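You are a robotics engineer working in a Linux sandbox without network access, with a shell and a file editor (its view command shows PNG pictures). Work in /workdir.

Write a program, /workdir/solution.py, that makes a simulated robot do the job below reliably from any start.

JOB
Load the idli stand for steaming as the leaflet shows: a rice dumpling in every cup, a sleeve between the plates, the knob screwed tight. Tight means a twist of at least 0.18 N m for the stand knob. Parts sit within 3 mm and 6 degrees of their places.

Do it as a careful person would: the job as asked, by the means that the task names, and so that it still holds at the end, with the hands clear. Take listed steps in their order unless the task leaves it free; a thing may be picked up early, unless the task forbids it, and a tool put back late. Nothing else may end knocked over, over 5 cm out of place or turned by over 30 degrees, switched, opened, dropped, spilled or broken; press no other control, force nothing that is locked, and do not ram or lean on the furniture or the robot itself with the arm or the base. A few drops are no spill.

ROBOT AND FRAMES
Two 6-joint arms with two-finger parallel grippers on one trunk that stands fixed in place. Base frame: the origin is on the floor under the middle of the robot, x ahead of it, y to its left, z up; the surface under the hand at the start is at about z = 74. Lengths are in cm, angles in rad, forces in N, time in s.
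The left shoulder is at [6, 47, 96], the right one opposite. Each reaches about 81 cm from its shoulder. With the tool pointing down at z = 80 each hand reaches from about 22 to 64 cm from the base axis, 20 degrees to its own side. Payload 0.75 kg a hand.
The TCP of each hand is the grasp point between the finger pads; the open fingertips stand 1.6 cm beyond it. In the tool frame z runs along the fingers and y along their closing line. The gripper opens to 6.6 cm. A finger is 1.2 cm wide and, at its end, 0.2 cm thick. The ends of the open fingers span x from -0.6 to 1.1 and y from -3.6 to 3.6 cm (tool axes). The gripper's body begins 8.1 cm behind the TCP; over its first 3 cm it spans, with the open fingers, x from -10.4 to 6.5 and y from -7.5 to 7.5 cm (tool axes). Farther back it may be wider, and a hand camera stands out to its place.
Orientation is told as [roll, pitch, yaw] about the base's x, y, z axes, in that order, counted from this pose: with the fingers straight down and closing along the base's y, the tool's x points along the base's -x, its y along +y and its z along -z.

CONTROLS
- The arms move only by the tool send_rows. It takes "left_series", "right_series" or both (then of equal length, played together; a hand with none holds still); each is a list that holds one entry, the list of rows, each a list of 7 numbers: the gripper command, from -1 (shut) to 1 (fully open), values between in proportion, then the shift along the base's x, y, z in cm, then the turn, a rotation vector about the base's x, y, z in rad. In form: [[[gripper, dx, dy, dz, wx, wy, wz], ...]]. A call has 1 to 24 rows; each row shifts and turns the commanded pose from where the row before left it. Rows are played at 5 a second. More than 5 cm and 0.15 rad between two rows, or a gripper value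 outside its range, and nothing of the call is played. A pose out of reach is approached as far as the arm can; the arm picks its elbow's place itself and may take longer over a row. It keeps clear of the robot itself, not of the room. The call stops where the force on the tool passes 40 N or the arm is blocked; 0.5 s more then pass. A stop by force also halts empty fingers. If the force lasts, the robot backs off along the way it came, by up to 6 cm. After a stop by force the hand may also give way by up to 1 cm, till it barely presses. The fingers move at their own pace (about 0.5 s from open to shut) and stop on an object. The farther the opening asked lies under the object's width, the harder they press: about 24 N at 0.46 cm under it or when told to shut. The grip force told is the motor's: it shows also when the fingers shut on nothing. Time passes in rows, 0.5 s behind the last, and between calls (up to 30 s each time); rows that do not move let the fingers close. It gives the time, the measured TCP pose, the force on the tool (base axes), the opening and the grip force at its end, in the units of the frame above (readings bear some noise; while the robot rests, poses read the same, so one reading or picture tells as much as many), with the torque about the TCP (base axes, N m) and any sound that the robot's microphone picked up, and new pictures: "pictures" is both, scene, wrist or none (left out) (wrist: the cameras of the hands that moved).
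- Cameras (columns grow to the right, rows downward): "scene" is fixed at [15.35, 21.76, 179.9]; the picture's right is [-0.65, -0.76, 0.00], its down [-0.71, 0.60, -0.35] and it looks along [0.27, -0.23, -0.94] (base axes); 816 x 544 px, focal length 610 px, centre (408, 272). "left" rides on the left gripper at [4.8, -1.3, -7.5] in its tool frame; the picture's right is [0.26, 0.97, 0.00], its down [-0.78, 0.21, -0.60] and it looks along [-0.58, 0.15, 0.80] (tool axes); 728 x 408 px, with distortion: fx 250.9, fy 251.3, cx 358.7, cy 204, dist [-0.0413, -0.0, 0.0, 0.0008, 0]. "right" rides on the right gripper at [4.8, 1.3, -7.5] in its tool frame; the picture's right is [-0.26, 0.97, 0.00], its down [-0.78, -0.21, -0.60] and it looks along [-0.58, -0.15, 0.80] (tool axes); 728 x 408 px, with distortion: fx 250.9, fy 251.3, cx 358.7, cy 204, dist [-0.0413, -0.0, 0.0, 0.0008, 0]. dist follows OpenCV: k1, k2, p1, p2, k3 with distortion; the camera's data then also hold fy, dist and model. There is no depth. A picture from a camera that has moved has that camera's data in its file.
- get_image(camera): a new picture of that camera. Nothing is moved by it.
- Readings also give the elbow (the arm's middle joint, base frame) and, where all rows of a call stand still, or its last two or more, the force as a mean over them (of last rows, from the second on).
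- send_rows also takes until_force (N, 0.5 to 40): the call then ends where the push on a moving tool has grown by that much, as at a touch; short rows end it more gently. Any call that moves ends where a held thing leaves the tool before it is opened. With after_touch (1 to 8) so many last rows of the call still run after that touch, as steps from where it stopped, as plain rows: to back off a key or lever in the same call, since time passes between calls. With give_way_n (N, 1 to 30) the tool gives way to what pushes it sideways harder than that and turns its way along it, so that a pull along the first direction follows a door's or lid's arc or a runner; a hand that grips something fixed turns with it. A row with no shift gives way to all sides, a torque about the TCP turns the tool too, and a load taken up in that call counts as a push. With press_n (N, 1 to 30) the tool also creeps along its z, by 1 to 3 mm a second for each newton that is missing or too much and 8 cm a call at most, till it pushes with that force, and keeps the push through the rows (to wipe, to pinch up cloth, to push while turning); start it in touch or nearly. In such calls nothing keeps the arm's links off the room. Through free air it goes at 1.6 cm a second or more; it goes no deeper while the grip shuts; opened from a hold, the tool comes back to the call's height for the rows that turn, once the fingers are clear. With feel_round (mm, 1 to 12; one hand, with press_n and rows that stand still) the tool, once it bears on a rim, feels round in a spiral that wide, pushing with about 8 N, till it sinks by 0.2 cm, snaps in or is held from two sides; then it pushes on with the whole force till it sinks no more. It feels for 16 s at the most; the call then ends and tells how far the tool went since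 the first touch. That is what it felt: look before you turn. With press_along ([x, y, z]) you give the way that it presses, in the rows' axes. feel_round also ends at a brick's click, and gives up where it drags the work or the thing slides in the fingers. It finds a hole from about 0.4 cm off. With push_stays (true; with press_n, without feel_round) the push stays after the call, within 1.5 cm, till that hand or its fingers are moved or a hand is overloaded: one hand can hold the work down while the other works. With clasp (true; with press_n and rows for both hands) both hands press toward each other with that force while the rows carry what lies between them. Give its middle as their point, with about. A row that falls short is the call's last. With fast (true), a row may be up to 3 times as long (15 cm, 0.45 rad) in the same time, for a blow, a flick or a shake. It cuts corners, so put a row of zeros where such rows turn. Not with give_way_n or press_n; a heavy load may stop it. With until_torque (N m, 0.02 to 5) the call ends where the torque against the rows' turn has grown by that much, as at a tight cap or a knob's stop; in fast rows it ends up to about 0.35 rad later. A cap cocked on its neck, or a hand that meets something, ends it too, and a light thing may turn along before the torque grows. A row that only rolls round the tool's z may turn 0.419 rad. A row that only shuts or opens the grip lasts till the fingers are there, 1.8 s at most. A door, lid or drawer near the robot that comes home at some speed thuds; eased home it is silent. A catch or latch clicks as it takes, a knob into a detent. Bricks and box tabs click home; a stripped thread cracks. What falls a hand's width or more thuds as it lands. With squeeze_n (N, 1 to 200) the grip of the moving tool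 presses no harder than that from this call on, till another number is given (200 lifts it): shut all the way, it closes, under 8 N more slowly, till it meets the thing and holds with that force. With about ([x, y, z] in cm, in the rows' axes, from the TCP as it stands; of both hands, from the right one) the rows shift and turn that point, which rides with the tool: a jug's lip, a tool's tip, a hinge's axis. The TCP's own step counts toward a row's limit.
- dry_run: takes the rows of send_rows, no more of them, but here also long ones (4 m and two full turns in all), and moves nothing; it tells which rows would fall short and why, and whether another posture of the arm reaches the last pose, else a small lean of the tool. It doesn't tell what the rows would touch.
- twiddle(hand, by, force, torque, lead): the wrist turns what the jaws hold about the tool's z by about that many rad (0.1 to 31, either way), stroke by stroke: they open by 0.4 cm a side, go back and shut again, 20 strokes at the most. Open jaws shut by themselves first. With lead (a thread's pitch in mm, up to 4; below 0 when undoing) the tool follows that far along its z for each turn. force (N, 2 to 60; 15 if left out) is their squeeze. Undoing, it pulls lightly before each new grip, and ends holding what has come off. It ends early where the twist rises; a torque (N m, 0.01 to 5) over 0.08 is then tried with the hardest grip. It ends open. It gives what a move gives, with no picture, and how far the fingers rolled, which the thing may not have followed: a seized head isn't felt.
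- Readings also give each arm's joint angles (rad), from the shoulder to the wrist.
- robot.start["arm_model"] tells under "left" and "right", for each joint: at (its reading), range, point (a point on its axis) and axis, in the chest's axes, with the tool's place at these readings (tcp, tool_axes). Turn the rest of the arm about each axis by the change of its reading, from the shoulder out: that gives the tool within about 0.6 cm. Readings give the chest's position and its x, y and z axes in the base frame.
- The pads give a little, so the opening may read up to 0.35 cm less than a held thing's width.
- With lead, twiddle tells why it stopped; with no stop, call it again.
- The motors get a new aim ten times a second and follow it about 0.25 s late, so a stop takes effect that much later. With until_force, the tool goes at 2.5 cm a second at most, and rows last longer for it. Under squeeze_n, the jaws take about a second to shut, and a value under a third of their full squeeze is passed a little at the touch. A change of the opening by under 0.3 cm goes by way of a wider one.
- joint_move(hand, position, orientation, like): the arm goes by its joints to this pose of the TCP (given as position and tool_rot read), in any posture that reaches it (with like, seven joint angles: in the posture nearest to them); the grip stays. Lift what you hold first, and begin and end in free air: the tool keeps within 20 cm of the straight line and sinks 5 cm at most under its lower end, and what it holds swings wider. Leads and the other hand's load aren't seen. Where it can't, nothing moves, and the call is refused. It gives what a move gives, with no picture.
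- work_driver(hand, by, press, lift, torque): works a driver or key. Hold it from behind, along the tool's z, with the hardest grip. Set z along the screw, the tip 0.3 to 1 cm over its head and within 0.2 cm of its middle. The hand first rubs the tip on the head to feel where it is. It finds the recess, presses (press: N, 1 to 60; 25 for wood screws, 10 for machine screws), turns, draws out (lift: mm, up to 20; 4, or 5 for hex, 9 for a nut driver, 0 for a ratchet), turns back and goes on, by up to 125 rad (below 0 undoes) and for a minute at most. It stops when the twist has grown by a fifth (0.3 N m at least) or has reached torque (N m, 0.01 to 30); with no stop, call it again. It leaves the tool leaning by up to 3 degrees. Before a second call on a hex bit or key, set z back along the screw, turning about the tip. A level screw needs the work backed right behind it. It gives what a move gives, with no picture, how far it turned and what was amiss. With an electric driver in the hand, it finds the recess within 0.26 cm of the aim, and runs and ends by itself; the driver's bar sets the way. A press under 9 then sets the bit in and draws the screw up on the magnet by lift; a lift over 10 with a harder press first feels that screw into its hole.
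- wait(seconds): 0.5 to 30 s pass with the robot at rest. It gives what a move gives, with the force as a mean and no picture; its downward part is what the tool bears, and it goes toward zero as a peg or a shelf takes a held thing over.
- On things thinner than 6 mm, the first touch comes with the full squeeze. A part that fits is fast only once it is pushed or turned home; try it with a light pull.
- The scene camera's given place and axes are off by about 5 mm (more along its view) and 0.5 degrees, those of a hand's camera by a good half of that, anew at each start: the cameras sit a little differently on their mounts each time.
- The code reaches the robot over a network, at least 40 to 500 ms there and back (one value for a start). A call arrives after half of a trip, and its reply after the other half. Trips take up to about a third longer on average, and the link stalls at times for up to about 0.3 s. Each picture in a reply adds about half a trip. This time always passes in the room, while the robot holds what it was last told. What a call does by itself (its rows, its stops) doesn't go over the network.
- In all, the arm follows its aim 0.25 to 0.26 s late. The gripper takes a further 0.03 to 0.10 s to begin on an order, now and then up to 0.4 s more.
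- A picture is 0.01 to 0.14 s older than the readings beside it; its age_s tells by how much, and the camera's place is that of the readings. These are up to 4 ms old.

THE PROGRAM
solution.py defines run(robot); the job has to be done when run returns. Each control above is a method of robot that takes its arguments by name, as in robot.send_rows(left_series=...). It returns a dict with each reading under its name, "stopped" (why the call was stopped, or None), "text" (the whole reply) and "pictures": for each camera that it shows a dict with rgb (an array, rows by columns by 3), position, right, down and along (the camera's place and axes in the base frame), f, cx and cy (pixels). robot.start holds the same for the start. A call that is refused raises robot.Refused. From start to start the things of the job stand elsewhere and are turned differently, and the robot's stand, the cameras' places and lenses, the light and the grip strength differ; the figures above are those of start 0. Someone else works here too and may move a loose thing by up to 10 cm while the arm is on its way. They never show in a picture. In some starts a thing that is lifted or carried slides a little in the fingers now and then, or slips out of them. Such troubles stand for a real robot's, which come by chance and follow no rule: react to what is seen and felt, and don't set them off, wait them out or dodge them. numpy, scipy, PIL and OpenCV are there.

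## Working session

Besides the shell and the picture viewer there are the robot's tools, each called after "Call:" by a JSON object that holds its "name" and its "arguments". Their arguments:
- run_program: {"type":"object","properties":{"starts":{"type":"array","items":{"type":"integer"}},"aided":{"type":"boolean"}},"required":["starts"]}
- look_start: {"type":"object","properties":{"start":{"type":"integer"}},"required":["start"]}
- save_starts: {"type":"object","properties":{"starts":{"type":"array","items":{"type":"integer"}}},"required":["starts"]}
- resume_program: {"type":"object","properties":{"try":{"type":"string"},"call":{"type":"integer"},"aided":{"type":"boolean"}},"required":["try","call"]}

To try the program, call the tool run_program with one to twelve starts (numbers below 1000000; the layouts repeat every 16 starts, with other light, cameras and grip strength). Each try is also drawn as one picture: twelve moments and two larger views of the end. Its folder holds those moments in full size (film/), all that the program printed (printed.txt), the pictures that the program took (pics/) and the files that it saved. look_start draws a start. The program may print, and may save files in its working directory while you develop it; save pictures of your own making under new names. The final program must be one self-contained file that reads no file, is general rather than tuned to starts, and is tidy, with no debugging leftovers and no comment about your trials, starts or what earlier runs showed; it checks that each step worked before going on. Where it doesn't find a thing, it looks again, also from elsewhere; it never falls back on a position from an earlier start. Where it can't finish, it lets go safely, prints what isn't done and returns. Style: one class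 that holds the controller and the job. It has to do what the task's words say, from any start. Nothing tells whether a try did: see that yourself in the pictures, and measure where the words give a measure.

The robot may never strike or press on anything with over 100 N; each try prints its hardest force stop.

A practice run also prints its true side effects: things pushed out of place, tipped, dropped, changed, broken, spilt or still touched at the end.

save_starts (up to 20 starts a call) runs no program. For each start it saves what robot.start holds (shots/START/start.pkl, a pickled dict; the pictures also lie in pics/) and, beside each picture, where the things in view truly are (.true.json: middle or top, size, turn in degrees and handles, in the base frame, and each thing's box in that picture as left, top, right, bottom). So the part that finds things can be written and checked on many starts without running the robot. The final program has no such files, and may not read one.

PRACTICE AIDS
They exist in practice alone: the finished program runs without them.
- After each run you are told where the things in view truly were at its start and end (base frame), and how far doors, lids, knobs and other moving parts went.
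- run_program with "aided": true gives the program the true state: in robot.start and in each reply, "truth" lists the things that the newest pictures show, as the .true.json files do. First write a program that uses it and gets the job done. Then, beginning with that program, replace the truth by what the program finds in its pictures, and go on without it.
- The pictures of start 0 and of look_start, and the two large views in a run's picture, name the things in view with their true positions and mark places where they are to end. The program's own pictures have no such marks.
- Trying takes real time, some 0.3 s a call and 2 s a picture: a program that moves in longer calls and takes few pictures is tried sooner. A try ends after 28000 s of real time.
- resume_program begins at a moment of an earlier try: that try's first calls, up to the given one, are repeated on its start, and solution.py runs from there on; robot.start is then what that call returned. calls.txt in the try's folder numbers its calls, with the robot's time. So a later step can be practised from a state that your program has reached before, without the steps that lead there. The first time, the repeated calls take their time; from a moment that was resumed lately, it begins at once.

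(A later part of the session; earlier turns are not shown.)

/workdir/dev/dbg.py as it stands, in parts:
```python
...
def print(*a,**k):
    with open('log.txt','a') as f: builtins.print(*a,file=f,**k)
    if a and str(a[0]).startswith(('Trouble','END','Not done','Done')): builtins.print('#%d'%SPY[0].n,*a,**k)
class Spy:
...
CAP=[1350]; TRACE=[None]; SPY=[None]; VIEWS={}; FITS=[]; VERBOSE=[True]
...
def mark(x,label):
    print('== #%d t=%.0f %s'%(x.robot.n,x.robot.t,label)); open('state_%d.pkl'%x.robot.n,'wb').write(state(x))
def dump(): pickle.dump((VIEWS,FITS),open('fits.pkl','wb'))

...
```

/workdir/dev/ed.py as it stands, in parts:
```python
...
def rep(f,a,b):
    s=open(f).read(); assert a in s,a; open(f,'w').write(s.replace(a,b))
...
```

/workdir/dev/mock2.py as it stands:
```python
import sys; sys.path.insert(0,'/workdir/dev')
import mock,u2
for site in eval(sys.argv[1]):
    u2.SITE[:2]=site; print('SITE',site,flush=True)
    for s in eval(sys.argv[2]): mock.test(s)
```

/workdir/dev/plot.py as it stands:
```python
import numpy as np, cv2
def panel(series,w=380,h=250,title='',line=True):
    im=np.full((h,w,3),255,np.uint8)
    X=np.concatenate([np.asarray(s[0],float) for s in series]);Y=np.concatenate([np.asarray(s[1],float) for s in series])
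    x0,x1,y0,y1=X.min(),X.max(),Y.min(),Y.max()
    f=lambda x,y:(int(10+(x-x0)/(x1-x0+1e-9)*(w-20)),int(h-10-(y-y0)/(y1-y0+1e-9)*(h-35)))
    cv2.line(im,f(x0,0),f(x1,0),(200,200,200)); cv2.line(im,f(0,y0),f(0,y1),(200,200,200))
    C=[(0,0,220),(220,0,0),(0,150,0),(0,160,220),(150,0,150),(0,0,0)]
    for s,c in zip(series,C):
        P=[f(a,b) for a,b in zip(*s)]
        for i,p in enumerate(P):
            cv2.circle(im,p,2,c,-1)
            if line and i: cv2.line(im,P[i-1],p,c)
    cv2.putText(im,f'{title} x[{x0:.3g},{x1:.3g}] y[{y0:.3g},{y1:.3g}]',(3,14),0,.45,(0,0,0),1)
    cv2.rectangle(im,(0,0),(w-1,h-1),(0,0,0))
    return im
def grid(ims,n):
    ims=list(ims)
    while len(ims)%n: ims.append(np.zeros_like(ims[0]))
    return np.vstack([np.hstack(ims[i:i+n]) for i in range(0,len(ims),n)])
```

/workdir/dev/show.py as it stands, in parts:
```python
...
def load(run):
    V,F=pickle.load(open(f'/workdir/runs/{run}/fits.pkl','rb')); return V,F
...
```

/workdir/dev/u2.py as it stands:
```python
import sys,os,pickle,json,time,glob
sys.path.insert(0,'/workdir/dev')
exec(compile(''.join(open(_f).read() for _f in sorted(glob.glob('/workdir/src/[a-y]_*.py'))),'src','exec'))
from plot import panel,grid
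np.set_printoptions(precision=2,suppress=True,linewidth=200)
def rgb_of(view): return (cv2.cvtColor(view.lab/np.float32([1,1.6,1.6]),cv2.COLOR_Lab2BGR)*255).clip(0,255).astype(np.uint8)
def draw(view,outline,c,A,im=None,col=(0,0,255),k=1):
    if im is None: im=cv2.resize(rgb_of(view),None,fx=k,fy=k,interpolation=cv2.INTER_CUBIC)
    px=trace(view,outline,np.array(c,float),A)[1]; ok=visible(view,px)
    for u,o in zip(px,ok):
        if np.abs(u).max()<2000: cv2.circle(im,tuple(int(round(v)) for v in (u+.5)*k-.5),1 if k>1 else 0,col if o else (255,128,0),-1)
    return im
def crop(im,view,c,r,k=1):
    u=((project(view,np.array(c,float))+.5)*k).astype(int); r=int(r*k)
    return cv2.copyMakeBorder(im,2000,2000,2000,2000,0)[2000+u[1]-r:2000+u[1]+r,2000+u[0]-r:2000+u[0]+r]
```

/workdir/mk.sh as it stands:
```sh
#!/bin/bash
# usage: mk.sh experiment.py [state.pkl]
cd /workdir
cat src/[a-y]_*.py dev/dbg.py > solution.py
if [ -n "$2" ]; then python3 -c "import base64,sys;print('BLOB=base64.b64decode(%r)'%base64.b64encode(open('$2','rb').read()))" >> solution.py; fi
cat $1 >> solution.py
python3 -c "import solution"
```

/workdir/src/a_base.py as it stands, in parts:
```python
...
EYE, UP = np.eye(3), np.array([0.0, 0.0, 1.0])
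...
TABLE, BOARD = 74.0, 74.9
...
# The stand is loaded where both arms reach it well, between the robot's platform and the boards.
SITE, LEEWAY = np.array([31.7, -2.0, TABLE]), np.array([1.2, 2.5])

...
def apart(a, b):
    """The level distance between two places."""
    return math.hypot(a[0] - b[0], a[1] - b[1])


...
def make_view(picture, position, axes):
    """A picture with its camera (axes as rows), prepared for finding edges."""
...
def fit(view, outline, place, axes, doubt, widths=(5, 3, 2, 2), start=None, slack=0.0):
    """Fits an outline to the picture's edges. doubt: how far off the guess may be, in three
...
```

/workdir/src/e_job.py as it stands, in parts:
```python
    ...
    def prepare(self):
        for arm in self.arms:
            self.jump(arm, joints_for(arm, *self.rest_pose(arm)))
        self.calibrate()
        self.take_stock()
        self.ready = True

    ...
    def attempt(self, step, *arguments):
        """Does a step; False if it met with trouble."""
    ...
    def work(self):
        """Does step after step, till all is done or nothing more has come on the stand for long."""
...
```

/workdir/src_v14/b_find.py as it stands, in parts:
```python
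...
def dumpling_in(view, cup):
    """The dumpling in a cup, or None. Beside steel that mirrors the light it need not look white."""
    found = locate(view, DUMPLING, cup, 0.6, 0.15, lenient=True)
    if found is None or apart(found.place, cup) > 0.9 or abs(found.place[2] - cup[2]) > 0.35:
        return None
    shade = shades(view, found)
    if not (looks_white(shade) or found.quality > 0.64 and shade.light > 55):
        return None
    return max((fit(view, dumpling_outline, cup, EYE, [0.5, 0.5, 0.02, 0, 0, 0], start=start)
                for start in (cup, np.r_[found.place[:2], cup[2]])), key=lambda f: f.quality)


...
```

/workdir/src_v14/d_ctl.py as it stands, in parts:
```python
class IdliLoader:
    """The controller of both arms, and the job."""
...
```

```bash
cd /workdir; cat dev/k6.py; cat dev/mock.py | head -40; ls -d runs/040*
```

```text
from k1 import *
for n,px in ((675,(352,115)),(982,None),(962,None),(629,(340,115)),(652,(362,120)),(667,(367,110)),(669,(345,108)),(671,(377,92)),(624,(472,35)),(626,(470,92))):
    v=pic(n)
    if px is None:
        g=project(v,vec(30.9,-22.4,75.4)); L=cv2.GaussianBlur(v.lab[...,0],(0,0),8); sub=L[max(int(g[1])-50,0):int(g[1])+50,int(g[0])-50:int(g[0])+50]; i=np.unravel_index(sub.argmin(),sub.shape); px=(int(g[0])-50+i[1],max(int(g[1])-50,0)+i[0])
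    m=ray(v,px,75.4 if n>630 else 76.3); R=[]
    for k in range(12):
        ax=rz(k*TAU/12)@ry(deg(83)); g=m-1.6*ax[:,2]
        places,scores,step=scan(v,knob_outline,g,ax,1.6,.9)
        R+=[refine(v,KNOB,g,s,[1.6,1.6,.9,.1,.1,.1],ax) for s in peaks(places,scores,3*step,3)]
    f=max(R,key=lambda f:f.quality); out=[]
    for r in (.4,.7,.9,1.1):
        face=sample(v.lab,project(v,middle_of(f)+ring(r,0,24)[0])[None])[0]; l,a,b=np.median(face,0); out.append('%.1f: %.0f/%.0f c%.2f'%(r,np.percentile(face[:,0],25),l,math.hypot(a,b)/(l+16)))
    print(n,'q%.2f'%f.quality,'around %.0f'%shades(v,f).around,out)
# planning check with an ideal arm and ideal eyes
import sys; sys.path.insert(0,'/workdir/dev')
import u2; from u2 import *
import traceback
def world(s):
    st=pickle.load(open(f'/workdir/shots/{s}/start.pkl','rb')); T={}
    for c in ('scene','left','right'):
        for t in json.load(open(f'/workdir/shots/{s}/pics/000_{c}.true.json'))['things']: T[tuple(t['centre'])]=t
    W=[]
    for t in T.values():
        for p in (STAND,PLATE,DUMPLING,SLEEVE,KNOB):
            if p.name in t['name'].split()[-1]: W.append(make_thing(p,(*t['centre'][:2],t['foot_top_z'][0]),rz(deg(t['yaw']-45)),True))
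    sl=[t.place for t in W if t.part is SLEEVE]; ds=[t.place for t in W if t.part is DUMPLING]
    y0=max(d[1] for d in ds)
    for x in (56.8,50.3,43.7):
        for k in range(4):
            p=vec(x,y0-1-6.4*k,BOARD)
            if sum(t.part is DUMPLING for t in W)<12 and all(apart(p,t.place)>4.8 for t in W): W.append(make_thing(DUMPLING,p,EYE,True))
    if not any(t.part is KNOB for t in W): W.append(make_thing(KNOB,(65,min(p[1] for p in sl)-6.5,BOARD)))
    return st,W
def test(s,verbose=False):
    st,W=world(s); u2.measure_mount=lambda v:(np.zeros(3),.1)
    x=IdliLoader(Record(start=st,Refused=KeyError)); info=Record(gap=9,len=0,where='')
    def play(arm,path,speed,**k):
        info.len+=len(timed(arm,path,speed))/5+.7
        if speed>10:
            g=x.gaps(arm,path).min()
            if g<info.gap: info.gap,info.where=g,info.step
        set_joints(arm,path[-1]); arm.command=arm.q; return True
    def grip(arm,o,**k): arm.opening=o; arm.width=o if o else info.part.width-.08
    take=x.take
    def take2(arm,t,R):
        info.part=t.part; e=x.ease(arm,t,R)
        if e<.8 or verbose: print('   ease',info.step,t.part.name,t.place,round(e,2),'yaw %.0f tilt %.0f'%(np.degrees(bearing(R[:,2])),np.degrees(math.acos(-R[2,2]))))
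        take(arm,t,R)
    def lower(arm,place,R,first=1): x.move(arm,place-R@arm.held.offset,R)
    trav=x.travel
    def travel(arm,p,R):
        try: trav(arm,p,R)
        except RuntimeError:
runs/040_start106
runs/040_start107
runs/040_start108
runs/040_start109
runs/040_start110
runs/040_start111
runs/040_start112
runs/040_start113
runs/040_start114
runs/040_start115
runs/040_start116
runs/040_start2011
```

```bash
cd /workdir; cat dev/k1.py | head -30; cat dev/u2.py | head -30; cat > dev/ph.py <<'E'
import sys; sys.path.insert(0,'/workdir/dev')
import u2; from u2 import *
for run in sys.argv[1:]:
    V,F=pickle.load(open(f'/workdir/runs/{run}/fits.pkl','rb')); out=[]; nn=0; cache={}
    for n,name,guess,f,hid,extra in F:
        if name!='dumpling' or not isinstance(extra,tuple) or extra[0]!=(0.6,0.15) or f is None: continue
        if n not in cache:
            pic,pos,ax=V[n]; pic=dict(pic,rgb=cv2.imdecode(pic['png'],1)); cache={n:make_view(pic,pos,ax)}
        v=cache[n]; v.hidden=np.unpackbits(hid)[:v.hidden.size].reshape(v.hidden.shape)
        d=dumpling_in(v,guess); nn+=1
        if d is not None and min(d.quality,f[2])<.72: out.append('#%d %s q1 %.2f q2 %.2f off %.2f seen %.2f'%(n,guess.round(1),f[2],d.quality,apart(d.place,guess),d.seen))
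    print(run,nn,*out,sep='\n   ',flush=True)
E
(python3 dev/ph.py 040_start106 040_start107 040_start108 040_start109 040_start110 040_start111 > /tmp/p1 2>&1 &  python3 dev/ph.py 040_start112 040_start113 040_start114 040_start115 040_start116 040_start2011 > /tmp/p2 2>&1; wait); cat /tmp/p1 /tmp/p2
```

```text
from show import *
RUN='/workdir/runs/039_start2011'
def pic(n,run=RUN):
    f=glob.glob(f'{run}/pics/{n:03d}_*.png')[0]; j=json.load(open(f[:-4]+'.json')); j['rgb']=cv2.imread(f)[...,::-1].copy(); j['position']=np.array(j['position'])
    return make_view(j,j['position'],camera_axes(j))
def ray(v,px,z):
    x=(np.array(px)-v.centre)/v.focal
    for _ in range(5): x=(np.array(px)-v.centre)/v.focal/(1+v.lens[0]*(x@x))
    d=np.r_[x,1]@v.axes; return v.position+d*(z-v.position[2])/d[2]
if __name__=='__main__':
    ims=[]
    for n,px in ((675,(352,115)),(962,None),(982,None),(629,(340,115)),(652,(362,120))):
        v=pic(n)
        if px is None:
            g=project(v,vec(30.9,-22.4,75.4)); L=cv2.GaussianBlur(v.lab[...,0],(0,0),8); sub=L[max(int(g[1])-50,0):int(g[1])+50,int(g[0])-50:int(g[0])+50]; i=np.unravel_index(sub.argmin(),sub.shape); px=(int(g[0])-50+i[1],max(int(g[1])-50,0)+i[0])
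        m=ray(v,px,75.4 if n!=629 else 76.3); R=[]
        for k in range(24):
            ax=rz(k*TAU/24)@ry(deg(83)); g=m-1.6*ax[:,2]
            places,scores,step=scan(v,knob_outline,g,ax,1.6,.9)
            for s in [g,*peaks(places,scores,3*step,3)]:
                R.append(refine(v,KNOB,g,s,[1.6,1.6,.9,.1,.1,.1],ax))
        f=max(R,key=lambda f:f.quality); sh=shades(v,f)
        print(n,m,'q %.2f'%f.quality,f.sure,f.place,f.axes[:,2],'yaw %.0f'%np.degrees(bearing(f.axes[:,2])),vars(sh))
        im=cv2.resize(rgb_of(v),None,fx=4,fy=4,interpolation=cv2.INTER_CUBIC); im=(255*(im/255.)**.7).astype(np.uint8); draw(v,knob_outline,f.place,f.axes,im,k=4); ims.append(crop(im,v,m,62,4))
    cv2.imwrite('a.png',grid(ims,3))
import sys,os,pickle,json,time,glob
sys.path.insert(0,'/workdir/dev')
exec(compile(''.join(open(_f).read() for _f in sorted(glob.glob('/workdir/src/[a-y]_*.py'))),'src','exec'))
from plot import panel,grid
np.set_printoptions(precision=2,suppress=True,linewidth=200)
def rgb_of(view): return (cv2.cvtColor(view.lab/np.float32([1,1.6,1.6]),cv2.COLOR_Lab2BGR)*255).clip(0,255).astype(np.uint8)
def draw(view,outline,c,A,im=None,col=(0,0,255),k=1):
    if im is None: im=cv2.resize(rgb_of(view),None,fx=k,fy=k,interpolation=cv2.INTER_CUBIC)
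    px=trace(view,outline,np.array(c,float),A)[1]; ok=visible(view,px)
    for u,o in zip(px,ok):
        if np.abs(u).max()<2000: cv2.circle(im,tuple(int(round(v)) for v in (u+.5)*k-.5),1 if k>1 else 0,col if o else (255,128,0),-1)
    return im
def crop(im,view,c,r,k=1):
    u=((project(view,np.array(c,float))+.5)*k).astype(int); r=int(r*k)
    return cv2.copyMakeBorder(im,2000,2000,2000,2000,0)[2000+u[1]-r:2000+u[1]+r,2000+u[0]-r:2000+u[0]+r]
040_start106
   83
   #105 [29.4  2.4 75.8] q1 0.68 q2 0.57 off 0.20 seen 1.00
   #163 [35.  -0.4 75.8] q1 0.67 q2 0.66 off 0.24 seen 1.00
   #180 [35.  -0.3 75.8] q1 0.72 q2 0.67 off 0.23 seen 1.00
   #196 [34.9 -0.5 75.9] q1 0.71 q2 0.71 off 0.20 seen 1.00
   #236 [34.9 -0.5 75.9] q1 0.71 q2 0.73 off 0.21 seen 1.00
   #299 [26.6  0.4 80.7] q1 0.86 q2 0.58 off 0.14 seen 1.00
   #334 [34.4 -3.9 80.9] q1 0.72 q2 0.69 off 0.03 seen 1.00
   #362 [34.4 -3.9 81. ] q1 0.66 q2 0.66 off 0.06 seen 1.00
   #396 [32.7  2.5 80.9] q1 0.65 q2 0.63 off 0.19 seen 1.00
   #496 [34.8 -0.1 85.9] q1 0.84 q2 0.57 off 0.12 seen 1.00
   #557 [31.8 -5.7 85.9] q1 0.71 q2 0.69 off 0.03 seen 1.00
   #766 [34.6 -0.4 86. ] q1 0.59 q2 0.61 off 0.39 seen 1.00
040_start107
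   62
   #139 [35.2 -1.1 76. ] q1 0.73 q2 0.71 off 0.08 seen 1.00
   #215 [35.2 -1.1 76. ] q1 0.65 q2 0.64 off 0.08 seen 1.00
040_start108
   73
   #107 [29.2  1.9 75.6] q1 0.69 q2 0.57 off 0.11 seen 1.00
   #143 [26.3 -3.6 75.7] q1 0.60 q2 0.60 off 0.06 seen 1.00
   #177 [34.8 -0.8 75.7] q1 0.65 q2 0.67 off 0.14 seen 1.00
   #195 [34.8 -0.9 75.8] q1 0.69 q2 0.64 off 0.11 seen 1.00
   #246 [34.7 -0.9 75.9] q1 0.65 q2 0.69 off 0.08 seen 1.00
   #392 [32.5  2.  80.9] q1 0.60 q2 0.60 off 0.18 seen 1.00
   #392 [34.3 -4.1 80.9] q1 0.68 q2 0.69 off 0.12 seen 1.00
   #485 [31.7 -6.2 85.9] q1 0.72 q2 0.72 off 0.08 seen 1.00
   #695 [34.7 -0.9 85.9] q1 0.61 q2 0.61 off 0.34 seen 1.00
040_start109
   58
   #109 [29.5  2.1 75.9] q1 0.64 q2 0.66 off 0.21 seen 1.00
   #146 [32.1 -6.7 76. ] q1 0.86 q2 0.70 off 0.09 seen 1.00
   #165 [35.1 -0.9 76. ] q1 0.65 q2 0.67 off 0.02 seen 1.00
   #204 [35.2 -0.8 75.9] q1 0.56 q2 0.52 off 0.12 seen 1.00
   #204 [26.6 -3.4 75.9] q1 0.84 q2 0.69 off 0.10 seen 0.90
   #253 [32.8  1.7 81. ] q1 0.90 q2 0.67 off 0.20 seen 1.00
   #287 [26.8 -0.1 80.8] q1 0.88 q2 0.46 off 0.14 seen 1.00
   #305 [32.9  1.8 81.1] q1 0.70 q2 0.71 off 0.20 seen 1.00
   #320 [32.9  1.8 81. ] q1 0.71 q2 0.71 off 0.07 seen 1.00
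   #320 [34.7 -4.3 81. ] q1 0.67 q2 0.68 off 0.05 seen 1.00
   #359 [32.8  1.8 81. ] q1 0.55 q2 0.55 off 0.10 seen 1.00
   #359 [34.7 -4.3 81. ] q1 0.69 q2 0.67 off 0.10 seen 1.00
   #460 [35.1 -0.8 86.1] q1 0.67 q2 0.67 off 0.17 seen 1.00
   #672 [30.3  1.  86. ] q1 0.68 q2 0.67 off 0.05 seen 1.00
   #672 [31.2 -8.  86. ] q1 0.64 q2 0.64 off 0.15 seen 1.00
   #674 [35.3 -3.1 86.1] q1 0.53 q2 0.53 off 0.07 seen 1.00
040_start110
   75
   #103 [29.6  2.2 75.9] q1 0.67 q2 0.55 off 0.15 seen 1.00
   #196 [35.  -0.8 76. ] q1 0.65 q2 0.65 off 0.17 seen 1.00
   #231 [34.8 -4.3 81.1] q1 0.55 q2 0.53 off 0.78 seen 1.00
   #248 [28.8 -6.5 81.1] q1 0.54 q2 0.54 off 0.70 seen 0.90
   #422 [34.8 -4.3 81. ] q1 0.70 q2 0.70 off 0.18 seen 1.00
   #749 [35.1 -1.7 86.1] q1 0.65 q2 0.67 off 0.15 seen 1.00
040_start111
   79
   #178 [29.7  2.  75.6] q1 0.73 q2 0.68 off 0.09 seen 1.00
   #198 [26.5 -3.6 75.8] q1 0.67 q2 0.67 off 0.36 seen 1.00
   #216 [35.2 -0.8 75.6] q1 0.73 q2 0.67 off 0.24 seen 1.00
   #234 [35.3 -0.9 75.6] q1 0.71 q2 0.67 off 0.23 seen 1.00
   #251 [35.2 -0.8 75.6] q1 0.70 q2 0.72 off 0.20 seen 1.00
   #290 [35.1 -1.  75.8] q1 0.67 q2 0.67 off 0.24 seen 1.00
   #442 [33.   1.9 80.8] q1 0.62 q2 0.62 off 0.15 seen 1.00
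   #442 [34.8 -4.2 80.8] q1 0.68 q2 0.68 off 0.12 seen 1.00
   #829 [34.9 -1.5 85.9] q1 0.57 q2 0.58 off 0.14 seen 1.00
040_start112
   62
   #222 [34.8 -0.6 75.9] q1 0.65 q2 0.66 off 0.13 seen 1.00
   #281 [26.6  0.4 80.8] q1 0.92 q2 0.71 off 0.18 seen 1.00
   #378 [32.6  2.2 80.9] q1 0.61 q2 0.61 off 0.07 seen 1.00
040_start113
   73
   #110 [29.7  2.4 75.9] q1 0.71 q2 0.58 off 0.21 seen 1.00
   #161 [35.3 -0.6 75.9] q1 0.64 q2 0.63 off 0.20 seen 1.00
   #164 [35.2 -0.6 75.8] q1 0.68 q2 0.68 off 0.21 seen 0.82
   #180 [35.3 -0.7 75.9] q1 0.65 q2 0.59 off 0.15 seen 1.00
   #183 [35.2 -0.7 75.8] q1 0.68 q2 0.71 off 0.19 seen 0.82
   #200 [35.4 -0.5 75.9] q1 0.64 q2 0.61 off 0.13 seen 1.00
   #203 [35.2 -0.5 75.8] q1 0.77 q2 0.71 off 0.18 seen 0.82
   #237 [35.2 -0.6 75.9] q1 0.65 q2 0.65 off 0.21 seen 1.00
   #337 [33.3  1.8 81. ] q1 0.71 q2 0.71 off 0.07 seen 1.00
   #337 [34.5 -4.4 81. ] q1 0.66 q2 0.66 off 0.07 seen 1.00
   #352 [34.8 -4.  80.9] q1 0.67 q2 0.67 off 0.05 seen 1.00
   #391 [32.9  2.1 80.9] q1 0.67 q2 0.67 off 0.10 seen 1.00
   #391 [34.7 -4.  80.9] q1 0.57 q2 0.57 off 0.05 seen 1.00
   #391 [28.7 -5.9 80.9] q1 0.67 q2 0.65 off 0.13 seen 1.00
   #484 [35.1 -0.7 85.9] q1 0.70 q2 0.70 off 0.10 seen 1.00
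   #484 [32.1 -6.3 85.9] q1 0.70 q2 0.70 off 0.14 seen 1.00
   #690 [29.6  2.2 85.9] q1 0.68 q2 0.68 off 0.15 seen 1.00
   #690 [32.1 -6.4 85.9] q1 0.71 q2 0.73 off 0.15 seen 1.00
   #692 [35. -1. 86.] q1 0.64 q2 0.64 off 0.32 seen 1.00
040_start114
   54
   #172 [32.3 -6.5 75.8] q1 0.83 q2 0.64 off 0.02 seen 1.00
   #190 [35.4 -0.8 75.8] q1 0.65 q2 0.65 off 0.15 seen 1.00
   #193 [35.4 -0.8 75.6] q1 0.64 q2 0.64 off 0.20 seen 0.80
   #228 [35.4 -0.9 75.7] q1 0.67 q2 0.66 off 0.13 seen 1.00
   #349 [33.   1.8 80.9] q1 0.67 q2 0.67 off 0.09 seen 1.00
   #349 [34.8 -4.3 80.9] q1 0.70 q2 0.69 off 0.21 seen 1.00
   #387 [33.   1.9 80.9] q1 0.62 q2 0.62 off 0.06 seen 1.00
   #387 [34.8 -4.3 80.9] q1 0.66 q2 0.66 off 0.17 seen 1.00
   #400 [33.1  1.9 80.9] q1 0.54 q2 0.54 off 0.09 seen 1.00
   #400 [34.8 -4.2 80.9] q1 0.63 q2 0.63 off 0.21 seen 1.00
   #445 [35.2 -0.9 85.7] q1 0.80 q2 0.68 off 0.15 seen 1.00
   #495 [35.2 -0.8 85.9] q1 0.71 q2 0.71 off 0.24 seen 1.00
   #495 [32.1 -6.4 85.9] q1 0.63 q2 0.64 off 0.06 seen 1.00
   #705 [31.9 -6.6 85.9] q1 0.64 q2 0.64 off 0.10 seen 1.00
   #707 [35.1 -1.2 85.9] q1 0.55 q2 0.55 off 0.42 seen 1.00
040_start115
   76
   #127 [35.5 -1.1 76. ] q1 0.71 q2 0.71 off 0.23 seen 1.00
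   #220 [35.5 -1.1 75.9] q1 0.71 q2 0.72 off 0.24 seen 1.00
   #277 [35.6 -1.1 76. ] q1 0.66 q2 0.66 off 0.21 seen 1.00
   #485 [33.7  2.2 80.8] q1 0.72 q2 0.72 off 0.09 seen 1.00
   #485 [35.3 -3.9 80.8] q1 0.66 q2 0.66 off 0.11 seen 1.00
   #835 [35.4 -1.2 86. ] q1 0.60 q2 0.60 off 0.16 seen 1.00
040_start116
   73
   #128 [29.5  2.2 75.7] q1 0.69 q2 0.69 off 0.14 seen 1.00
   #193 [26.3 -3.4 75.6] q1 0.62 q2 0.62 off 0.01 seen 1.00
   #208 [35.  -0.8 75.8] q1 0.70 q2 0.72 off 0.13 seen 1.00
   #391 [26.5  0.2 80.8] q1 0.54 q2 0.52 off 0.77 seen 1.00
   #413 [34.5 -4.1 80.8] q1 0.69 q2 0.65 off 0.17 seen 1.00
   #413 [26.6  0.2 80.8] q1 0.55 q2 0.55 off 0.77 seen 1.00
   #480 [34.5 -4.1 80.8] q1 0.78 q2 0.71 off 0.14 seen 1.00
   #507 [28.4 -5.8 80.8] q1 0.72 q2 0.72 off 0.08 seen 1.00
   #857 [31.6 -6.8 85.8] q1 0.72 q2 0.70 off 0.16 seen 1.00
   #859 [34.8 -1.4 85.9] q1 0.67 q2 0.67 off 0.29 seen 1.00
040_start2011
   72
   #191 [26.  -4.7 75.9] q1 0.53 q2 0.48 off 0.13 seen 1.00
   #211 [34.6 -2.3 76. ] q1 0.53 q2 0.55 off 0.15 seen 1.00
   #260 [34.7 -2.2 75.9] q1 0.61 q2 0.59 off 0.22 seen 1.00
   #260 [31.5 -7.7 75.9] q1 0.63 q2 0.60 off 0.11 seen 1.00
   #277 [34.7 -2.2 75.9] q1 0.61 q2 0.61 off 0.20 seen 1.00
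   #277 [26.  -4.6 75.9] q1 0.85 q2 0.61 off 0.01 seen 1.00
   #277 [31.5 -7.7 75.9] q1 0.68 q2 0.56 off 0.13 seen 1.00
   #315 [34.6 -2.3 76. ] q1 0.62 q2 0.62 off 0.14 seen 1.00
   #407 [34.1 -5.7 81. ] q1 0.71 q2 0.69 off 0.04 seen 1.00
   #434 [32.3  0.4 81. ] q1 0.71 q2 0.71 off 0.18 seen 1.00
   #528 [25.8 -4.7 86. ] q1 0.81 q2 0.64 off 0.23 seen 1.00
   #572 [31.4 -7.9 86. ] q1 0.74 q2 0.70 off 0.05 seen 1.00
   #782 [30.9 -9.  86. ] q1 0.72 q2 0.72 off 0.08 seen 1.00
   #784 [34.6 -3.9 86.1] q1 0.53 q2 0.55 off 0.06 seen 1.00
```

```bash
cd /workdir; cat > /tmp/e.py <<'E'
import sys; sys.path.insert(0,'/workdir/dev')
from ed import *
rep(B,'''    """The dumpling in a cup, or None. Beside steel that mirrors the light it need not look white."""''','''    """The dumpling in a cup, or None. Beside steel that mirrors the light it need not look white;
    a faint outline far off the middle is the cup's own rim."""''')
rep(B,'''    return max((fit(view, dumpling_outline, cup, EYE, [0.5, 0.5, 0.02, 0, 0, 0], start=start)
                for start in (cup, np.r_[found.place[:2], cup[2]])), key=lambda f: f.quality)
''','''    found = max((fit(view, dumpling_outline, cup, EYE, [0.5, 0.5, 0.02, 0, 0, 0], start=start)
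                 for start in (cup, np.r_[found.place[:2], cup[2]])), key=lambda f: f.quality)
    return found if found.quality > 0.62 or apart(found.place, cup) < 0.55 else None
''')
rep(A,'np.array([31.7, -2.0, TABLE])','np.array([31.3, -2.0, TABLE])')
E
python3 /tmp/e.py; grep -n "SITE, LEEWAY" src/a_base.py; python3 dev/lint.py | grep -v "unused local"; (python3 dev/mock2.py "[(32.5,-2)]" "[1,5,6,14]" > /tmp/p1 2>&1 & python3 dev/mock2.py "[(30.1,-2),(30.5,-0.3),(30.5,-3.8)]" "[5,12]" > /tmp/p2 2>&1; wait); cat /tmp/p1 /tmp/p2
```

```text
52:SITE, LEEWAY = np.array([31.3, -2.0, TABLE]), np.array([1.2, 2.5])
unused globals {'run'}
unused methods {'work', '__init__'} unknown attrs set()
long lines 0 lines 1946
SITE (32.5, -2)
1 gap 1.25 add_dumpling7 time 533 cpu 5
5 gap 1.25 add_dumpling7 time 537 cpu 4
6 gap 1.25 add_dumpling7 time 526 cpu 4
14 gap 1.25 add_dumpling7 time 530 cpu 5
SITE (30.1, -2)
5 gap 1.25 add_dumpling7 time 538 cpu 3
12 gap 1.25 add_dumpling7 time 535 cpu 4
SITE (30.5, -0.3)
5 gap 1.25 add_dumpling7 time 535 cpu 4
12 gap 1.25 add_dumpling7 time 535 cpu 4
SITE (30.5, -3.8)
5 gap 1.25 add_dumpling7 time 546 cpu 3
12 gap 1.25 add_dumpling7 time 538 cpu 4
```

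```bash
cd /workdir; cp -r src src_v15; cat dev/e13.py
```

```text
def run(robot):
    r=SPY[0]=Spy(robot); x=IdliLoader(r); L,R=x.arms; VERBOSE[0]=1; CAP[0]=560
    rng=np.random.default_rng(int(abs(robot.start['left_position'][0]*1000+robot.start['right_position'][1]*77)))
    def small(): return [(t['name'],t['centre'],t['yaw'],t['tilt']) for t in r.truth if 'sleeve' in t['name'] or 'knob' in t['name']]
    try:
        x.prepare()
        for part,tilts in ((SLEEVE,(42,45,48,51,54)),(KNOB,[0])):
            mark(x,'drop '+part.name)
            try:
                A=x.fetch(part,tilts); t=in_hand(R)
                s=rng.uniform(.1,.8); at=t.place*(1-s)+vec(33,-16,0)*s; at[2]=80+14*s
                A=attitude(bearing(at-R.shoulder)+deg(20),math.acos(-A[2,2]))
                x.travel(R,at-A@R.held.offset,A)
                q=R.q.copy(); q[5]+=rng.choice([-1,1])*rng.uniform(.5,1.3); x.play(R,[q],10)
                if part is KNOB:
                    q=R.q.copy(); q[4]-=rng.uniform(0.2,1.3); x.play(R,[q],10)
                t=in_hand(R); R.held=None; R.load=0; x.grip(R,5); x.call('wait',seconds=1.0); x.lost.append(t)
                print('DROP',part.name,t.place)
            except RuntimeError as e: print('Trouble',e)
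            others=[t for t in x.loose if t.part is part]
            for k in range(4):
                try:
                    x.recover(); print('after recover',[(t.part.name,t.place,t.axes[:,2]) for t in x.loose if t.part is part],small())
                    seek=x.seek
                    x.seek=lambda p:[t for t in seek(p) if all(t is not o for o in others)] or seek(p)
                    try: x.fetch(part,tilts)
                    finally: del x.seek
                    x.inspect(R); print('FETCHED',part.name,r.t,in_hand(R).axes[:,2],small())
                    x.set_aside(R); break
                except RuntimeError as e: print('Trouble',e)
    except Exception as e: print('END',[f.name for f in traceback.extract_tb(e.__traceback__)],repr(e))
    dump()
```

```bash
cd /workdir; cat > dev/e14.py <<'E'
def run(robot):
    r=SPY[0]=Spy(robot); x=IdliLoader(r); L,R=x.arms; VERBOSE[0]=1; CAP[0]=1500
    v=int(abs(robot.start['left_position'][0]*1000+robot.start['right_position'][1]*77))%2
    print('Trouble VARIANT',v)
    try:
        if v==0:
            keep=SITE.copy(); SITE[:2]=29.3,-0.9
            x.prepare(); x.attempt(x.bring_stand) or x.attempt(x.recover); SITE[:]=keep; CAP[0]=r.t+230
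        else: SITE[:2]=29.2,-0.9
        x.work()
        mark(x,'end')
    except Exception as e: print('END',[f.name for f in traceback.extract_tb(e.__traceback__)][-2:],repr(e))
    dump()
E
./mk.sh dev/e14.py; python3 - <<'E'
import pickle
for s in range(1000,1016):
    st=pickle.load(open(f'/workdir/shots/{s}/start.pkl','rb')); print(s,s%16,int(abs(st['left_position'][0]*1000+st['right_position'][1]*77))%2,end='; ')
E
```

```text
1000 8 0; 1001 9 1; 1002 10 0; 1003 11 0; 1004 12 0; 1005 13 0; 1006 14 0; 1007 15 0; 1008 0 0; 1009 1 0; 1010 2 0; 1011 3 0; 1012 4 1; 1013 5 1; 1014 6 0; 1015 7 0; 
```

Call:
{"name": "run_program", "arguments": {"starts": [1001,1012,1013,1000,1014,1002], "aided": true}}

```text
start 1001: the program ran to its end; ended at 1280 s after 788 calls; force stops 0; side effects: none; picture: runs/044_start1001/film.png
truly, at the start (base frame, cm): idli stand middle [53.2, 7.1, 82.2], turned -76.0 degrees; idli plate middle [48.5, 42.5, 76.5], turned 90.0 degrees; rice dumpling middle [44.2, -9.1, 76.6], turned 88.0 degrees; rice dumpling middle [44.2, -15.5, 76.6], turned 138.0 degrees; rice dumpling middle [43.7, -21.9, 76.6], turned -172.0 degrees; rice dumpling middle [43.7, -28.3, 76.6], turned -122.0 degrees; spacer sleeve middle [65.2, -11.3, 75.8], turned 88.0 degrees; idli plate middle [48.5, 25.5, 76.5], turned 107.0 degrees; rice dumpling middle [50.7, -9.6, 76.6], turned 108.0 degrees; rice dumpling middle [50.7, -16.0, 76.6], turned 158.0 degrees; rice dumpling middle [50.2, -22.4, 76.6], turned -152.0 degrees; rice dumpling middle [50.2, -28.8, 76.6], turned -102.0 degrees; spacer sleeve middle [64.9, -18.3, 75.8], turned 88.0 degrees; idli plate middle [62.7, 34.0, 76.5], turned 124.0 degrees; rice dumpling middle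 [57.2, -10.2, 76.6], turned 128.0 degrees; rice dumpling middle [57.2, -16.6, 76.6], turned 178.0 degrees
truly, at the end (base frame, cm): idli stand middle [28.8, -1.3, 82.2], turned -88.0 degrees; idli plate middle [28.8, -1.3, 77.4], turned 64.0 degrees; rice dumpling middle [27.4, 3.0, 87.7], turned 120.0 degrees; rice dumpling middle [33.2, 0.2, 87.7], turned 148.0 degrees; rice dumpling middle [24.6, -2.6, 87.7], turned 151.0 degrees; rice dumpling middle [30.3, -5.4, 87.7], turned -155.0 degrees; idli plate middle [28.8, -1.3, 82.4], turned 109.0 degrees; rice dumpling middle [32.8, -3.2, 82.7], turned -69.0 degrees; rice dumpling middle [26.8, -5.3, 82.7], turned -61.0 degrees; idli plate middle [28.8, -1.3, 87.4], turned 64.0 degrees; rice dumpling middle [24.4, -2.7, 77.7], turned 5.0 degrees; rice dumpling middle [30.1, -5.5, 77.7], turned -43.0 degrees; stand knob middle [28.8, -1.3, 90.6], turned -84.0 degrees; dumpling board middle [54.4, -19.4, 74.4], turned -92.0 degrees; plate board middle [55.5, 34.0, 74.4], turned -90.0 degrees
#0 Trouble VARIANT 1
#203 Trouble: the sleeve was not gripped well.
#219 Trouble: the sleeve is not where it was.
#788 Done: the stand is loaded and its knob is tight.

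start 1012: the program ran to its end; ended at 1501 s after 645 calls; force stops 0; side effects: is knob is still touched; picture: runs/044_start1012/film.png
truly, at the start (base frame, cm): idli stand middle [53.1, 6.3, 82.2], turned -90.0 degrees; idli plate middle [48.5, 42.5, 76.5], turned 90.0 degrees; rice dumpling middle [43.5, -9.5, 76.6], turned 91.0 degrees; rice dumpling middle [43.9, -15.9, 76.6], turned 141.0 degrees; rice dumpling middle [43.7, -22.3, 76.6], turned -169.0 degrees; rice dumpling middle [44.2, -28.7, 76.6], turned -119.0 degrees; spacer sleeve middle [63.9, -8.6, 75.8], turned 133.0 degrees; idli plate middle [48.5, 25.5, 76.5], turned 107.0 degrees; rice dumpling middle [50.0, -9.7, 76.6], turned 111.0 degrees; rice dumpling middle [50.4, -16.1, 76.6], turned 161.0 degrees; rice dumpling middle [50.3, -22.5, 76.6], turned -149.0 degrees; rice dumpling middle [50.7, -28.9, 76.6], turned -99.0 degrees; spacer sleeve middle [64.8, -17.5, 75.8], turned 91.0 degrees; idli plate middle [62.7, 34.0, 76.5], turned 124.0 degrees; rice dumpling middle [56.5, -9.9, 76.6], turned 131.0 degrees; rice dumpling middle [56.9, -16.3, 76.6], turned -179.0 degrees
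truly, at the end (base frame, cm): idli plate middle [28.8, -1.3, 77.4], turned 63.0 degrees; rice dumpling middle [27.3, 3.1, 87.7], turned 138.0 degrees; rice dumpling middle [33.1, 0.2, 87.7], turned -152.0 degrees; idli plate middle [28.8, -1.2, 82.4], turned 109.0 degrees; rice dumpling middle [30.2, -5.4, 87.7], turned -163.0 degrees; rice dumpling middle [24.5, -2.6, 87.7], turned 36.0 degrees; idli plate middle [28.8, -1.3, 87.4], turned 64.0 degrees; stand knob middle [28.8, -1.2, 91.1], turned 90.0 degrees; dumpling board middle [54.3, -19.2, 74.4], turned -89.0 degrees; plate board middle [55.5, 34.0, 74.4], turned -90.0 degrees
#0 Trouble VARIANT 1
#249 Trouble: the dumpling is not where it was.
#286 Trouble: the right arm was stopped.
#645 END ['call', 'f'] TimeoutError('cap')

start 1013: the program ran to its end; ended at 1248 s after 780 calls; force stops 0; side effects: none; picture: runs/044_start1013/film.png
truly, at the start (base frame, cm): idli stand middle [55.1, 14.2, 82.2], turned -66.0 degrees; idli plate middle [48.5, 52.5, 76.5], turned 90.0 degrees; rice dumpling middle [43.3, -1.4, 76.6], turned 89.0 degrees; rice dumpling middle [43.5, -7.8, 76.6], turned 139.0 degrees; rice dumpling middle [43.1, -14.2, 76.6], turned -171.0 degrees; rice dumpling middle [43.2, -20.6, 76.6], turned -121.0 degrees; spacer sleeve middle [64.3, -3.2, 75.8], turned 89.0 degrees; idli plate middle [48.5, 35.5, 76.5], turned 107.0 degrees; rice dumpling middle [49.8, -1.8, 76.6], turned 109.0 degrees; rice dumpling middle [50.0, -8.2, 76.6], turned 159.0 degrees; rice dumpling middle [49.6, -14.6, 76.6], turned -151.0 degrees; rice dumpling middle [49.7, -21.0, 76.6], turned -101.0 degrees; spacer sleeve middle [64.2, -10.2, 75.8], turned 89.0 degrees;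 idli plate middle [62.7, 44.0, 76.5], turned 124.0 degrees; rice dumpling middle [56.3, -2.3, 76.6], turned 129.0 degrees; rice dumpling middle [56.5, -8.7, 76.6], turned 179.0 degrees
truly, at the end (base frame, cm): idli stand middle [29.0, -2.0, 82.2], turned -83.0 degrees; idli plate middle [29.0, -2.0, 77.4], turned 58.0 degrees; rice dumpling middle [33.5, -1.0, 87.7], turned -14.0 degrees; rice dumpling middle [28.0, 2.4, 87.7], turned 121.0 degrees; rice dumpling middle [30.0, -6.3, 87.7], turned -154.0 degrees; rice dumpling middle [24.7, -2.8, 87.7], turned -100.0 degrees; idli plate middle [29.0, -2.0, 82.4], turned 105.0 degrees; rice dumpling middle [26.8, -5.9, 82.7], turned -126.0 degrees; rice dumpling middle [32.9, -4.2, 82.7], turned -26.0 degrees; idli plate middle [29.0, -2.0, 87.4], turned 58.0 degrees; rice dumpling middle [30.0, -6.3, 77.7], turned -140.0 degrees; rice dumpling middle [24.7, -3.0, 77.7], turned 11.0 degrees; stand knob middle [29.0, -2.0, 90.6], turned -2.0 degrees; dumpling board middle [53.7, -11.5, 74.4], turned -91.0 degrees
#0 Trouble VARIANT 1
#780 Done: the stand is loaded and its knob is tight.

start 1000: the program ran to its end; ended at 330 s after 190 calls; force stops 0; side effects: none; picture: runs/044_start1000/film.png
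truly, at the start (base frame, cm): idli stand middle [55.6, 3.2, 82.2], turned -103.0 degrees; idli plate middle [48.5, 42.5, 76.5], turned 90.0 degrees; rice dumpling middle [44.0, -12.7, 76.6], turned 86.0 degrees; rice dumpling middle [43.8, -19.1, 76.6], turned 136.0 degrees; rice dumpling middle [43.0, -25.4, 76.6], turned -174.0 degrees; rice dumpling middle [41.8, -31.3, 76.6], turned 30.0 degrees; spacer sleeve middle [64.9, -15.6, 75.8], turned 86.0 degrees; idli plate middle [48.5, 25.5, 76.5], turned 107.0 degrees; rice dumpling middle [50.4, -13.4, 76.6], turned 106.0 degrees; rice dumpling middle [50.2, -19.8, 76.6], turned 156.0 degrees; rice dumpling middle [49.5, -26.2, 76.6], turned -154.0 degrees; rice dumpling middle [49.3, -32.6, 76.6], turned -104.0 degrees; spacer sleeve middle [64.4, -22.6, 75.8], turned 86.0 degrees; idli plate middle [62.7, 34.0, 76.5], turned 124.0 degrees; rice dumpling middle [56.9, -14.2, 76.6], turned 126.0 degrees; rice dumpling middle [56.7, -20.6, 76.6], turned 176.0 degrees
truly, at the end (base frame, cm): idli stand middle [31.7, -1.7, 82.2], turned -104.0 degrees; idli plate middle [31.7, -1.7, 77.4], turned 61.0 degrees; rice dumpling middle [44.0, -12.7, 76.6], turned 86.0 degrees; rice dumpling middle [43.8, -19.1, 76.6], turned 136.0 degrees; rice dumpling middle [43.0, -25.4, 76.6], turned -174.0 degrees; rice dumpling middle [41.8, -31.3, 76.6], turned 30.0 degrees; spacer sleeve middle [64.9, -15.6, 75.8], turned 86.0 degrees; idli plate middle [48.5, 25.5, 76.5], turned 107.0 degrees; rice dumpling middle [50.4, -13.4, 76.6], turned 106.0 degrees; rice dumpling middle [50.2, -19.8, 76.6], turned 156.0 degrees; rice dumpling middle [49.5, -26.2, 76.6], turned -154.0 degrees; rice dumpling middle [49.3, -32.6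, 76.6], turned -104.0 degrees; spacer sleeve middle [64.4, -22.6, 75.8], turned 86.0 degrees; idli plate middle [62.7, 34.0, 76.5], turned 124.0 degrees; rice dumpling middle [30.5, 2.5, 77.7], turned 69.0 degrees; rice dumpling middle [36.0, -0.6, 77.7], turned -64.0 degrees
#0 Trouble VARIANT 0
#190 END ['look', 'f'] TimeoutError('cap')

start 1014: the program ran to its end; ended at 328 s after 195 calls; force stops 0; side effects: is dumpling8 is still touched; picture: runs/044_start1014/film.png
truly, at the start (base frame, cm): idli stand middle [52.5, 11.4, 82.2], turned -85.0 degrees; idli plate middle [48.5, 47.5, 76.5], turned 90.0 degrees; rice dumpling middle [42.7, -4.7, 76.6], turned -173.0 degrees; rice dumpling middle [44.0, -11.1, 76.6], turned 139.0 degrees; rice dumpling middle [43.5, -17.5, 76.6], turned -171.0 degrees; rice dumpling middle [43.7, -23.9, 76.6], turned -121.0 degrees; spacer sleeve middle [64.9, -6.5, 75.8], turned 89.0 degrees; idli plate middle [48.5, 30.5, 76.5], turned 107.0 degrees; rice dumpling middle [50.3, -5.2, 76.6], turned 109.0 degrees; rice dumpling middle [50.5, -11.6, 76.6], turned 159.0 degrees; rice dumpling middle [50.0, -18.0, 76.6], turned -151.0 degrees; rice dumpling middle [50.2, -24.4, 76.6], turned -101.0 degrees; spacer sleeve middle [64.7, -13.5, 75.8], turned 89.0 degrees; idli plate middle [62.7, 39.0, 76.5], turned 124.0 degrees; rice dumpling middle [56.8, -5.6, 76.6], turned 129.0 degrees; rice dumpling middle [57.0, -12.0, 76.6], turned 179.0 degrees
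truly, at the end (base frame, cm): idli stand middle [31.2, -1.6, 82.2], turned -92.0 degrees; idli plate middle [31.2, -1.7, 77.4], turned 60.0 degrees; rice dumpling middle [42.7, -4.7, 76.6], turned -173.0 degrees; rice dumpling middle [44.0, -11.1, 76.6], turned 139.0 degrees; rice dumpling middle [43.5, -17.5, 76.6], turned -171.0 degrees; rice dumpling middle [43.7, -23.9, 76.6], turned -121.0 degrees; spacer sleeve middle [64.9, -6.5, 75.8], turned 89.0 degrees; idli plate middle [48.5, 30.5, 76.5], turned 107.0 degrees; rice dumpling middle [50.3, -5.2, 76.6], turned 109.0 degrees; rice dumpling middle [50.5, -11.6, 76.6], turned 159.0 degrees; rice dumpling middle [50.0, -18.0, 76.6], turned -151.0 degrees; rice dumpling middle [50.2, -24.4, 76.6], turned -101.0 degrees; spacer sleeve middle [64.7, -13.5, 75.8], turned 89.0 degrees; idli plate middle [62.7, 39.0, 76.5], turned 124.0 degrees; rice dumpling middle [55.8, -11.4, 76.6], turned 134.0 degrees; rice dumpling middle [30.0, 2.6, 77.7], turned 118.0 degrees
#0 Trouble VARIANT 0
#143 Trouble: the dumpling was not gripped well.
#195 END ['call', 'f'] TimeoutError('cap')

start 1002: the program ran to its end; ended at 335 s after 189 calls; force stops 0; side effects: is dumpling10 is still touched; picture: runs/044_start1002/film.png
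truly, at the start (base frame, cm): idli stand middle [54.5, 9.9, 82.2], turned -79.0 degrees; idli plate middle [48.5, 47.5, 76.5], turned 90.0 degrees; rice dumpling middle [43.3, -6.0, 76.6], turned 89.0 degrees; rice dumpling middle [43.5, -12.4, 76.6], turned 139.0 degrees; rice dumpling middle [43.2, -18.8, 76.6], turned -171.0 degrees; rice dumpling middle [43.4, -25.2, 76.6], turned -121.0 degrees; spacer sleeve middle [64.4, -7.7, 75.8], turned 89.0 degrees; idli plate middle [48.5, 30.5, 76.5], turned 107.0 degrees; rice dumpling middle [49.8, -6.4, 76.6], turned 109.0 degrees; rice dumpling middle [50.0, -12.8, 76.6], turned 159.0 degrees; rice dumpling middle [49.7, -19.2, 76.6], turned -151.0 degrees; rice dumpling middle [49.9, -25.6, 76.6], turned -101.0 degrees; spacer sleeve middle [62.9, -16.1, 75.8], turned 174.0 degrees; idli plate middle [62.7, 39.0, 76.5], turned 124.0 degrees; rice dumpling middle [56.3, -6.8, 76.6], turned 129.0 degrees; rice dumpling middle [56.5, -13.2, 76.6], turned 179.0 degrees
truly, at the end (base frame, cm): idli stand middle [31.4, -1.8, 82.2], turned -87.0 degrees; idli plate middle [31.4, -1.8, 77.4], turned 58.0 degrees; rice dumpling middle [43.3, -6.0, 76.6], turned 89.0 degrees; rice dumpling middle [43.5, -12.4, 76.6], turned 139.0 degrees; rice dumpling middle [43.2, -18.8, 76.6], turned -171.0 degrees; rice dumpling middle [43.4, -25.2, 76.6], turned -121.0 degrees; spacer sleeve middle [64.4, -7.7, 75.8], turned 89.0 degrees; idli plate middle [48.5, 30.5, 76.5], turned 107.0 degrees; rice dumpling middle [49.8, -6.4, 76.6], turned 109.0 degrees; rice dumpling middle [50.0, -12.8, 76.6], turned 159.0 degrees; rice dumpling middle [49.7, -19.2, 76.6], turned -151.0 degrees; rice dumpling middle [49.9, -25.6,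 76.6], turned -101.0 degrees; spacer sleeve middle [62.9, -16.1, 75.8], turned 174.0 degrees; idli plate middle [62.7, 39.0, 76.5], turned 124.0 degrees; rice dumpling middle [32.4, -6.2, 77.7], turned -139.0 degrees; rice dumpling middle [35.8, -0.7, 77.7], turned -70.0 degrees
#0 Trouble VARIANT 0
#189 END ['call', 'f'] TimeoutError('cap')
```

```bash
cd /workdir; md5sum solution.py; diff -r src src_v15 && echo same; for s in 1012 1001 1013; do echo == $s; grep -E "^==|Trouble|searched" runs/044_start$s/log.txt | cut -c1-110 | tr '\n' ';' | sed 's/== //g'; echo; done
```

```text
187c0b36994dae91a9c8827d55280050  solution.py
same
== 1012
Trouble VARIANT 1;#28 t=73 bring_stand;#59 t=130 add_plate;#92 t=208 add_dumpling;#108 t=245 add_dumpling;#127 t=286 add_dumpling;#144 t=328 add_dumpling;#163 t=380 add_sleeve;   searched #172 t=405 [ 66.18 -26.86  74.63] False [('knob', array([ 66.2 , -26.67,  74.88]), array([0., 0., ;#198 t=468 add_plate;#232 t=545 add_dumpling;#246 t=576 add_dumpling;Trouble: the dumpling is not where it was.;#249 t=582 recover;#258 t=601 add_dumpling;#278 t=645 add_dumpling;Trouble: the right arm was stopped.;#286 t=663 recover;#296 t=682 add_dumpling;#311 t=713 add_dumpling;#338 t=780 add_dumpling;#352 t=811 add_dumpling;#375 t=860 centre_dumpling;#393 t=901 add_sleeve;#419 t=957 add_plate;#449 t=1029 add_dumpling;#462 t=1057 add_dumpling;#475 t=1083 add_dumpling;#489 t=1125 add_dumpling;#505 t=1165 add_dumpling;#534 t=1249 add_dumpling;#546 t=1289 add_dumpling;#568 t=1351 add_knob;#605 t=1432 tighten;
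== 1001
Trouble VARIANT 1;#28 t=57 bring_stand;#57 t=96 add_plate;#88 t=155 add_dumpling;#110 t=191 add_dumpling;#129 t=221 add_dumpling;#146 t=253 add_dumpling;#167 t=295 centre_dumpling;#186 t=334 add_sleeve;   searched #195 t=354 [ 64.67 -26.94  74.85] False [('knob', array([ 64.68, -27.  ,  74.91]), array([0., 0., ;Trouble: the sleeve was not gripped well.;#203 t=369 recover;#215 t=391 add_sleeve;Trouble: the sleeve is not where it was.;#219 t=399 recover;   searched #239 t=436 [ 63.51 -17.37  74.79] True [('knob', array([ 64.68, -27.  ,  74.91]), array([0., 0., 1;#239 t=436 add_sleeve;#264 t=481 add_plate;#295 t=537 add_dumpling;#308 t=558 add_dumpling;#324 t=584 add_dumpling;#340 t=609 add_dumpling;#361 t=645 centre_dumpling;#381 t=678 centre_dumpling;#399 t=714 centre_dumpling;#415 t=742 turn_plate;#430 t=774 add_sleeve;#455 t=814 add_plate;#483 t=867 add_dumpling;#501 t=894 add_dumpling;#515 t=915 add_dumpling;#531 t=940 add_dumpling;#552 t=976 centre_dumpling;#570 t=1007 add_knob;#608 t=1066 tighten;#788 t=1280 end;
== 1013
Trouble VARIANT 1;#28 t=58 bring_stand;#58 t=101 add_plate;#107 t=189 add_dumpling;#125 t=219 add_dumpling;#142 t=248 add_dumpling;#162 t=283 add_dumpling;#187 t=331 centre_dumpling;#207 t=363 centre_dumpling;#225 t=394 centre_dumpling;#244 t=433 centre_dumpling;#265 t=478 add_sleeve;   searched #274 t=498 [ 62.77 -18.19  74.39] False [('knob', array([ 62.47, -18.39,  74.85]), array([0., 0., ;#303 t=546 add_plate;#334 t=603 add_dumpling;#349 t=626 add_dumpling;#367 t=653 add_dumpling;#383 t=679 add_dumpling;#404 t=713 add_sleeve;   searched #413 t=731 [64.5  -3.88 74.86] False [('knob', array([ 62.47, -18.39,  74.85]), array([0., 0., 1.];#440 t=771 add_plate;#470 t=828 add_dumpling;#488 t=856 add_dumpling;#505 t=883 add_dumpling;#521 t=908 add_dumpling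;#541 t=940 centre_dumpling;#561 t=972 add_knob;#601 t=1033 tighten;#780 t=1248 end;
```

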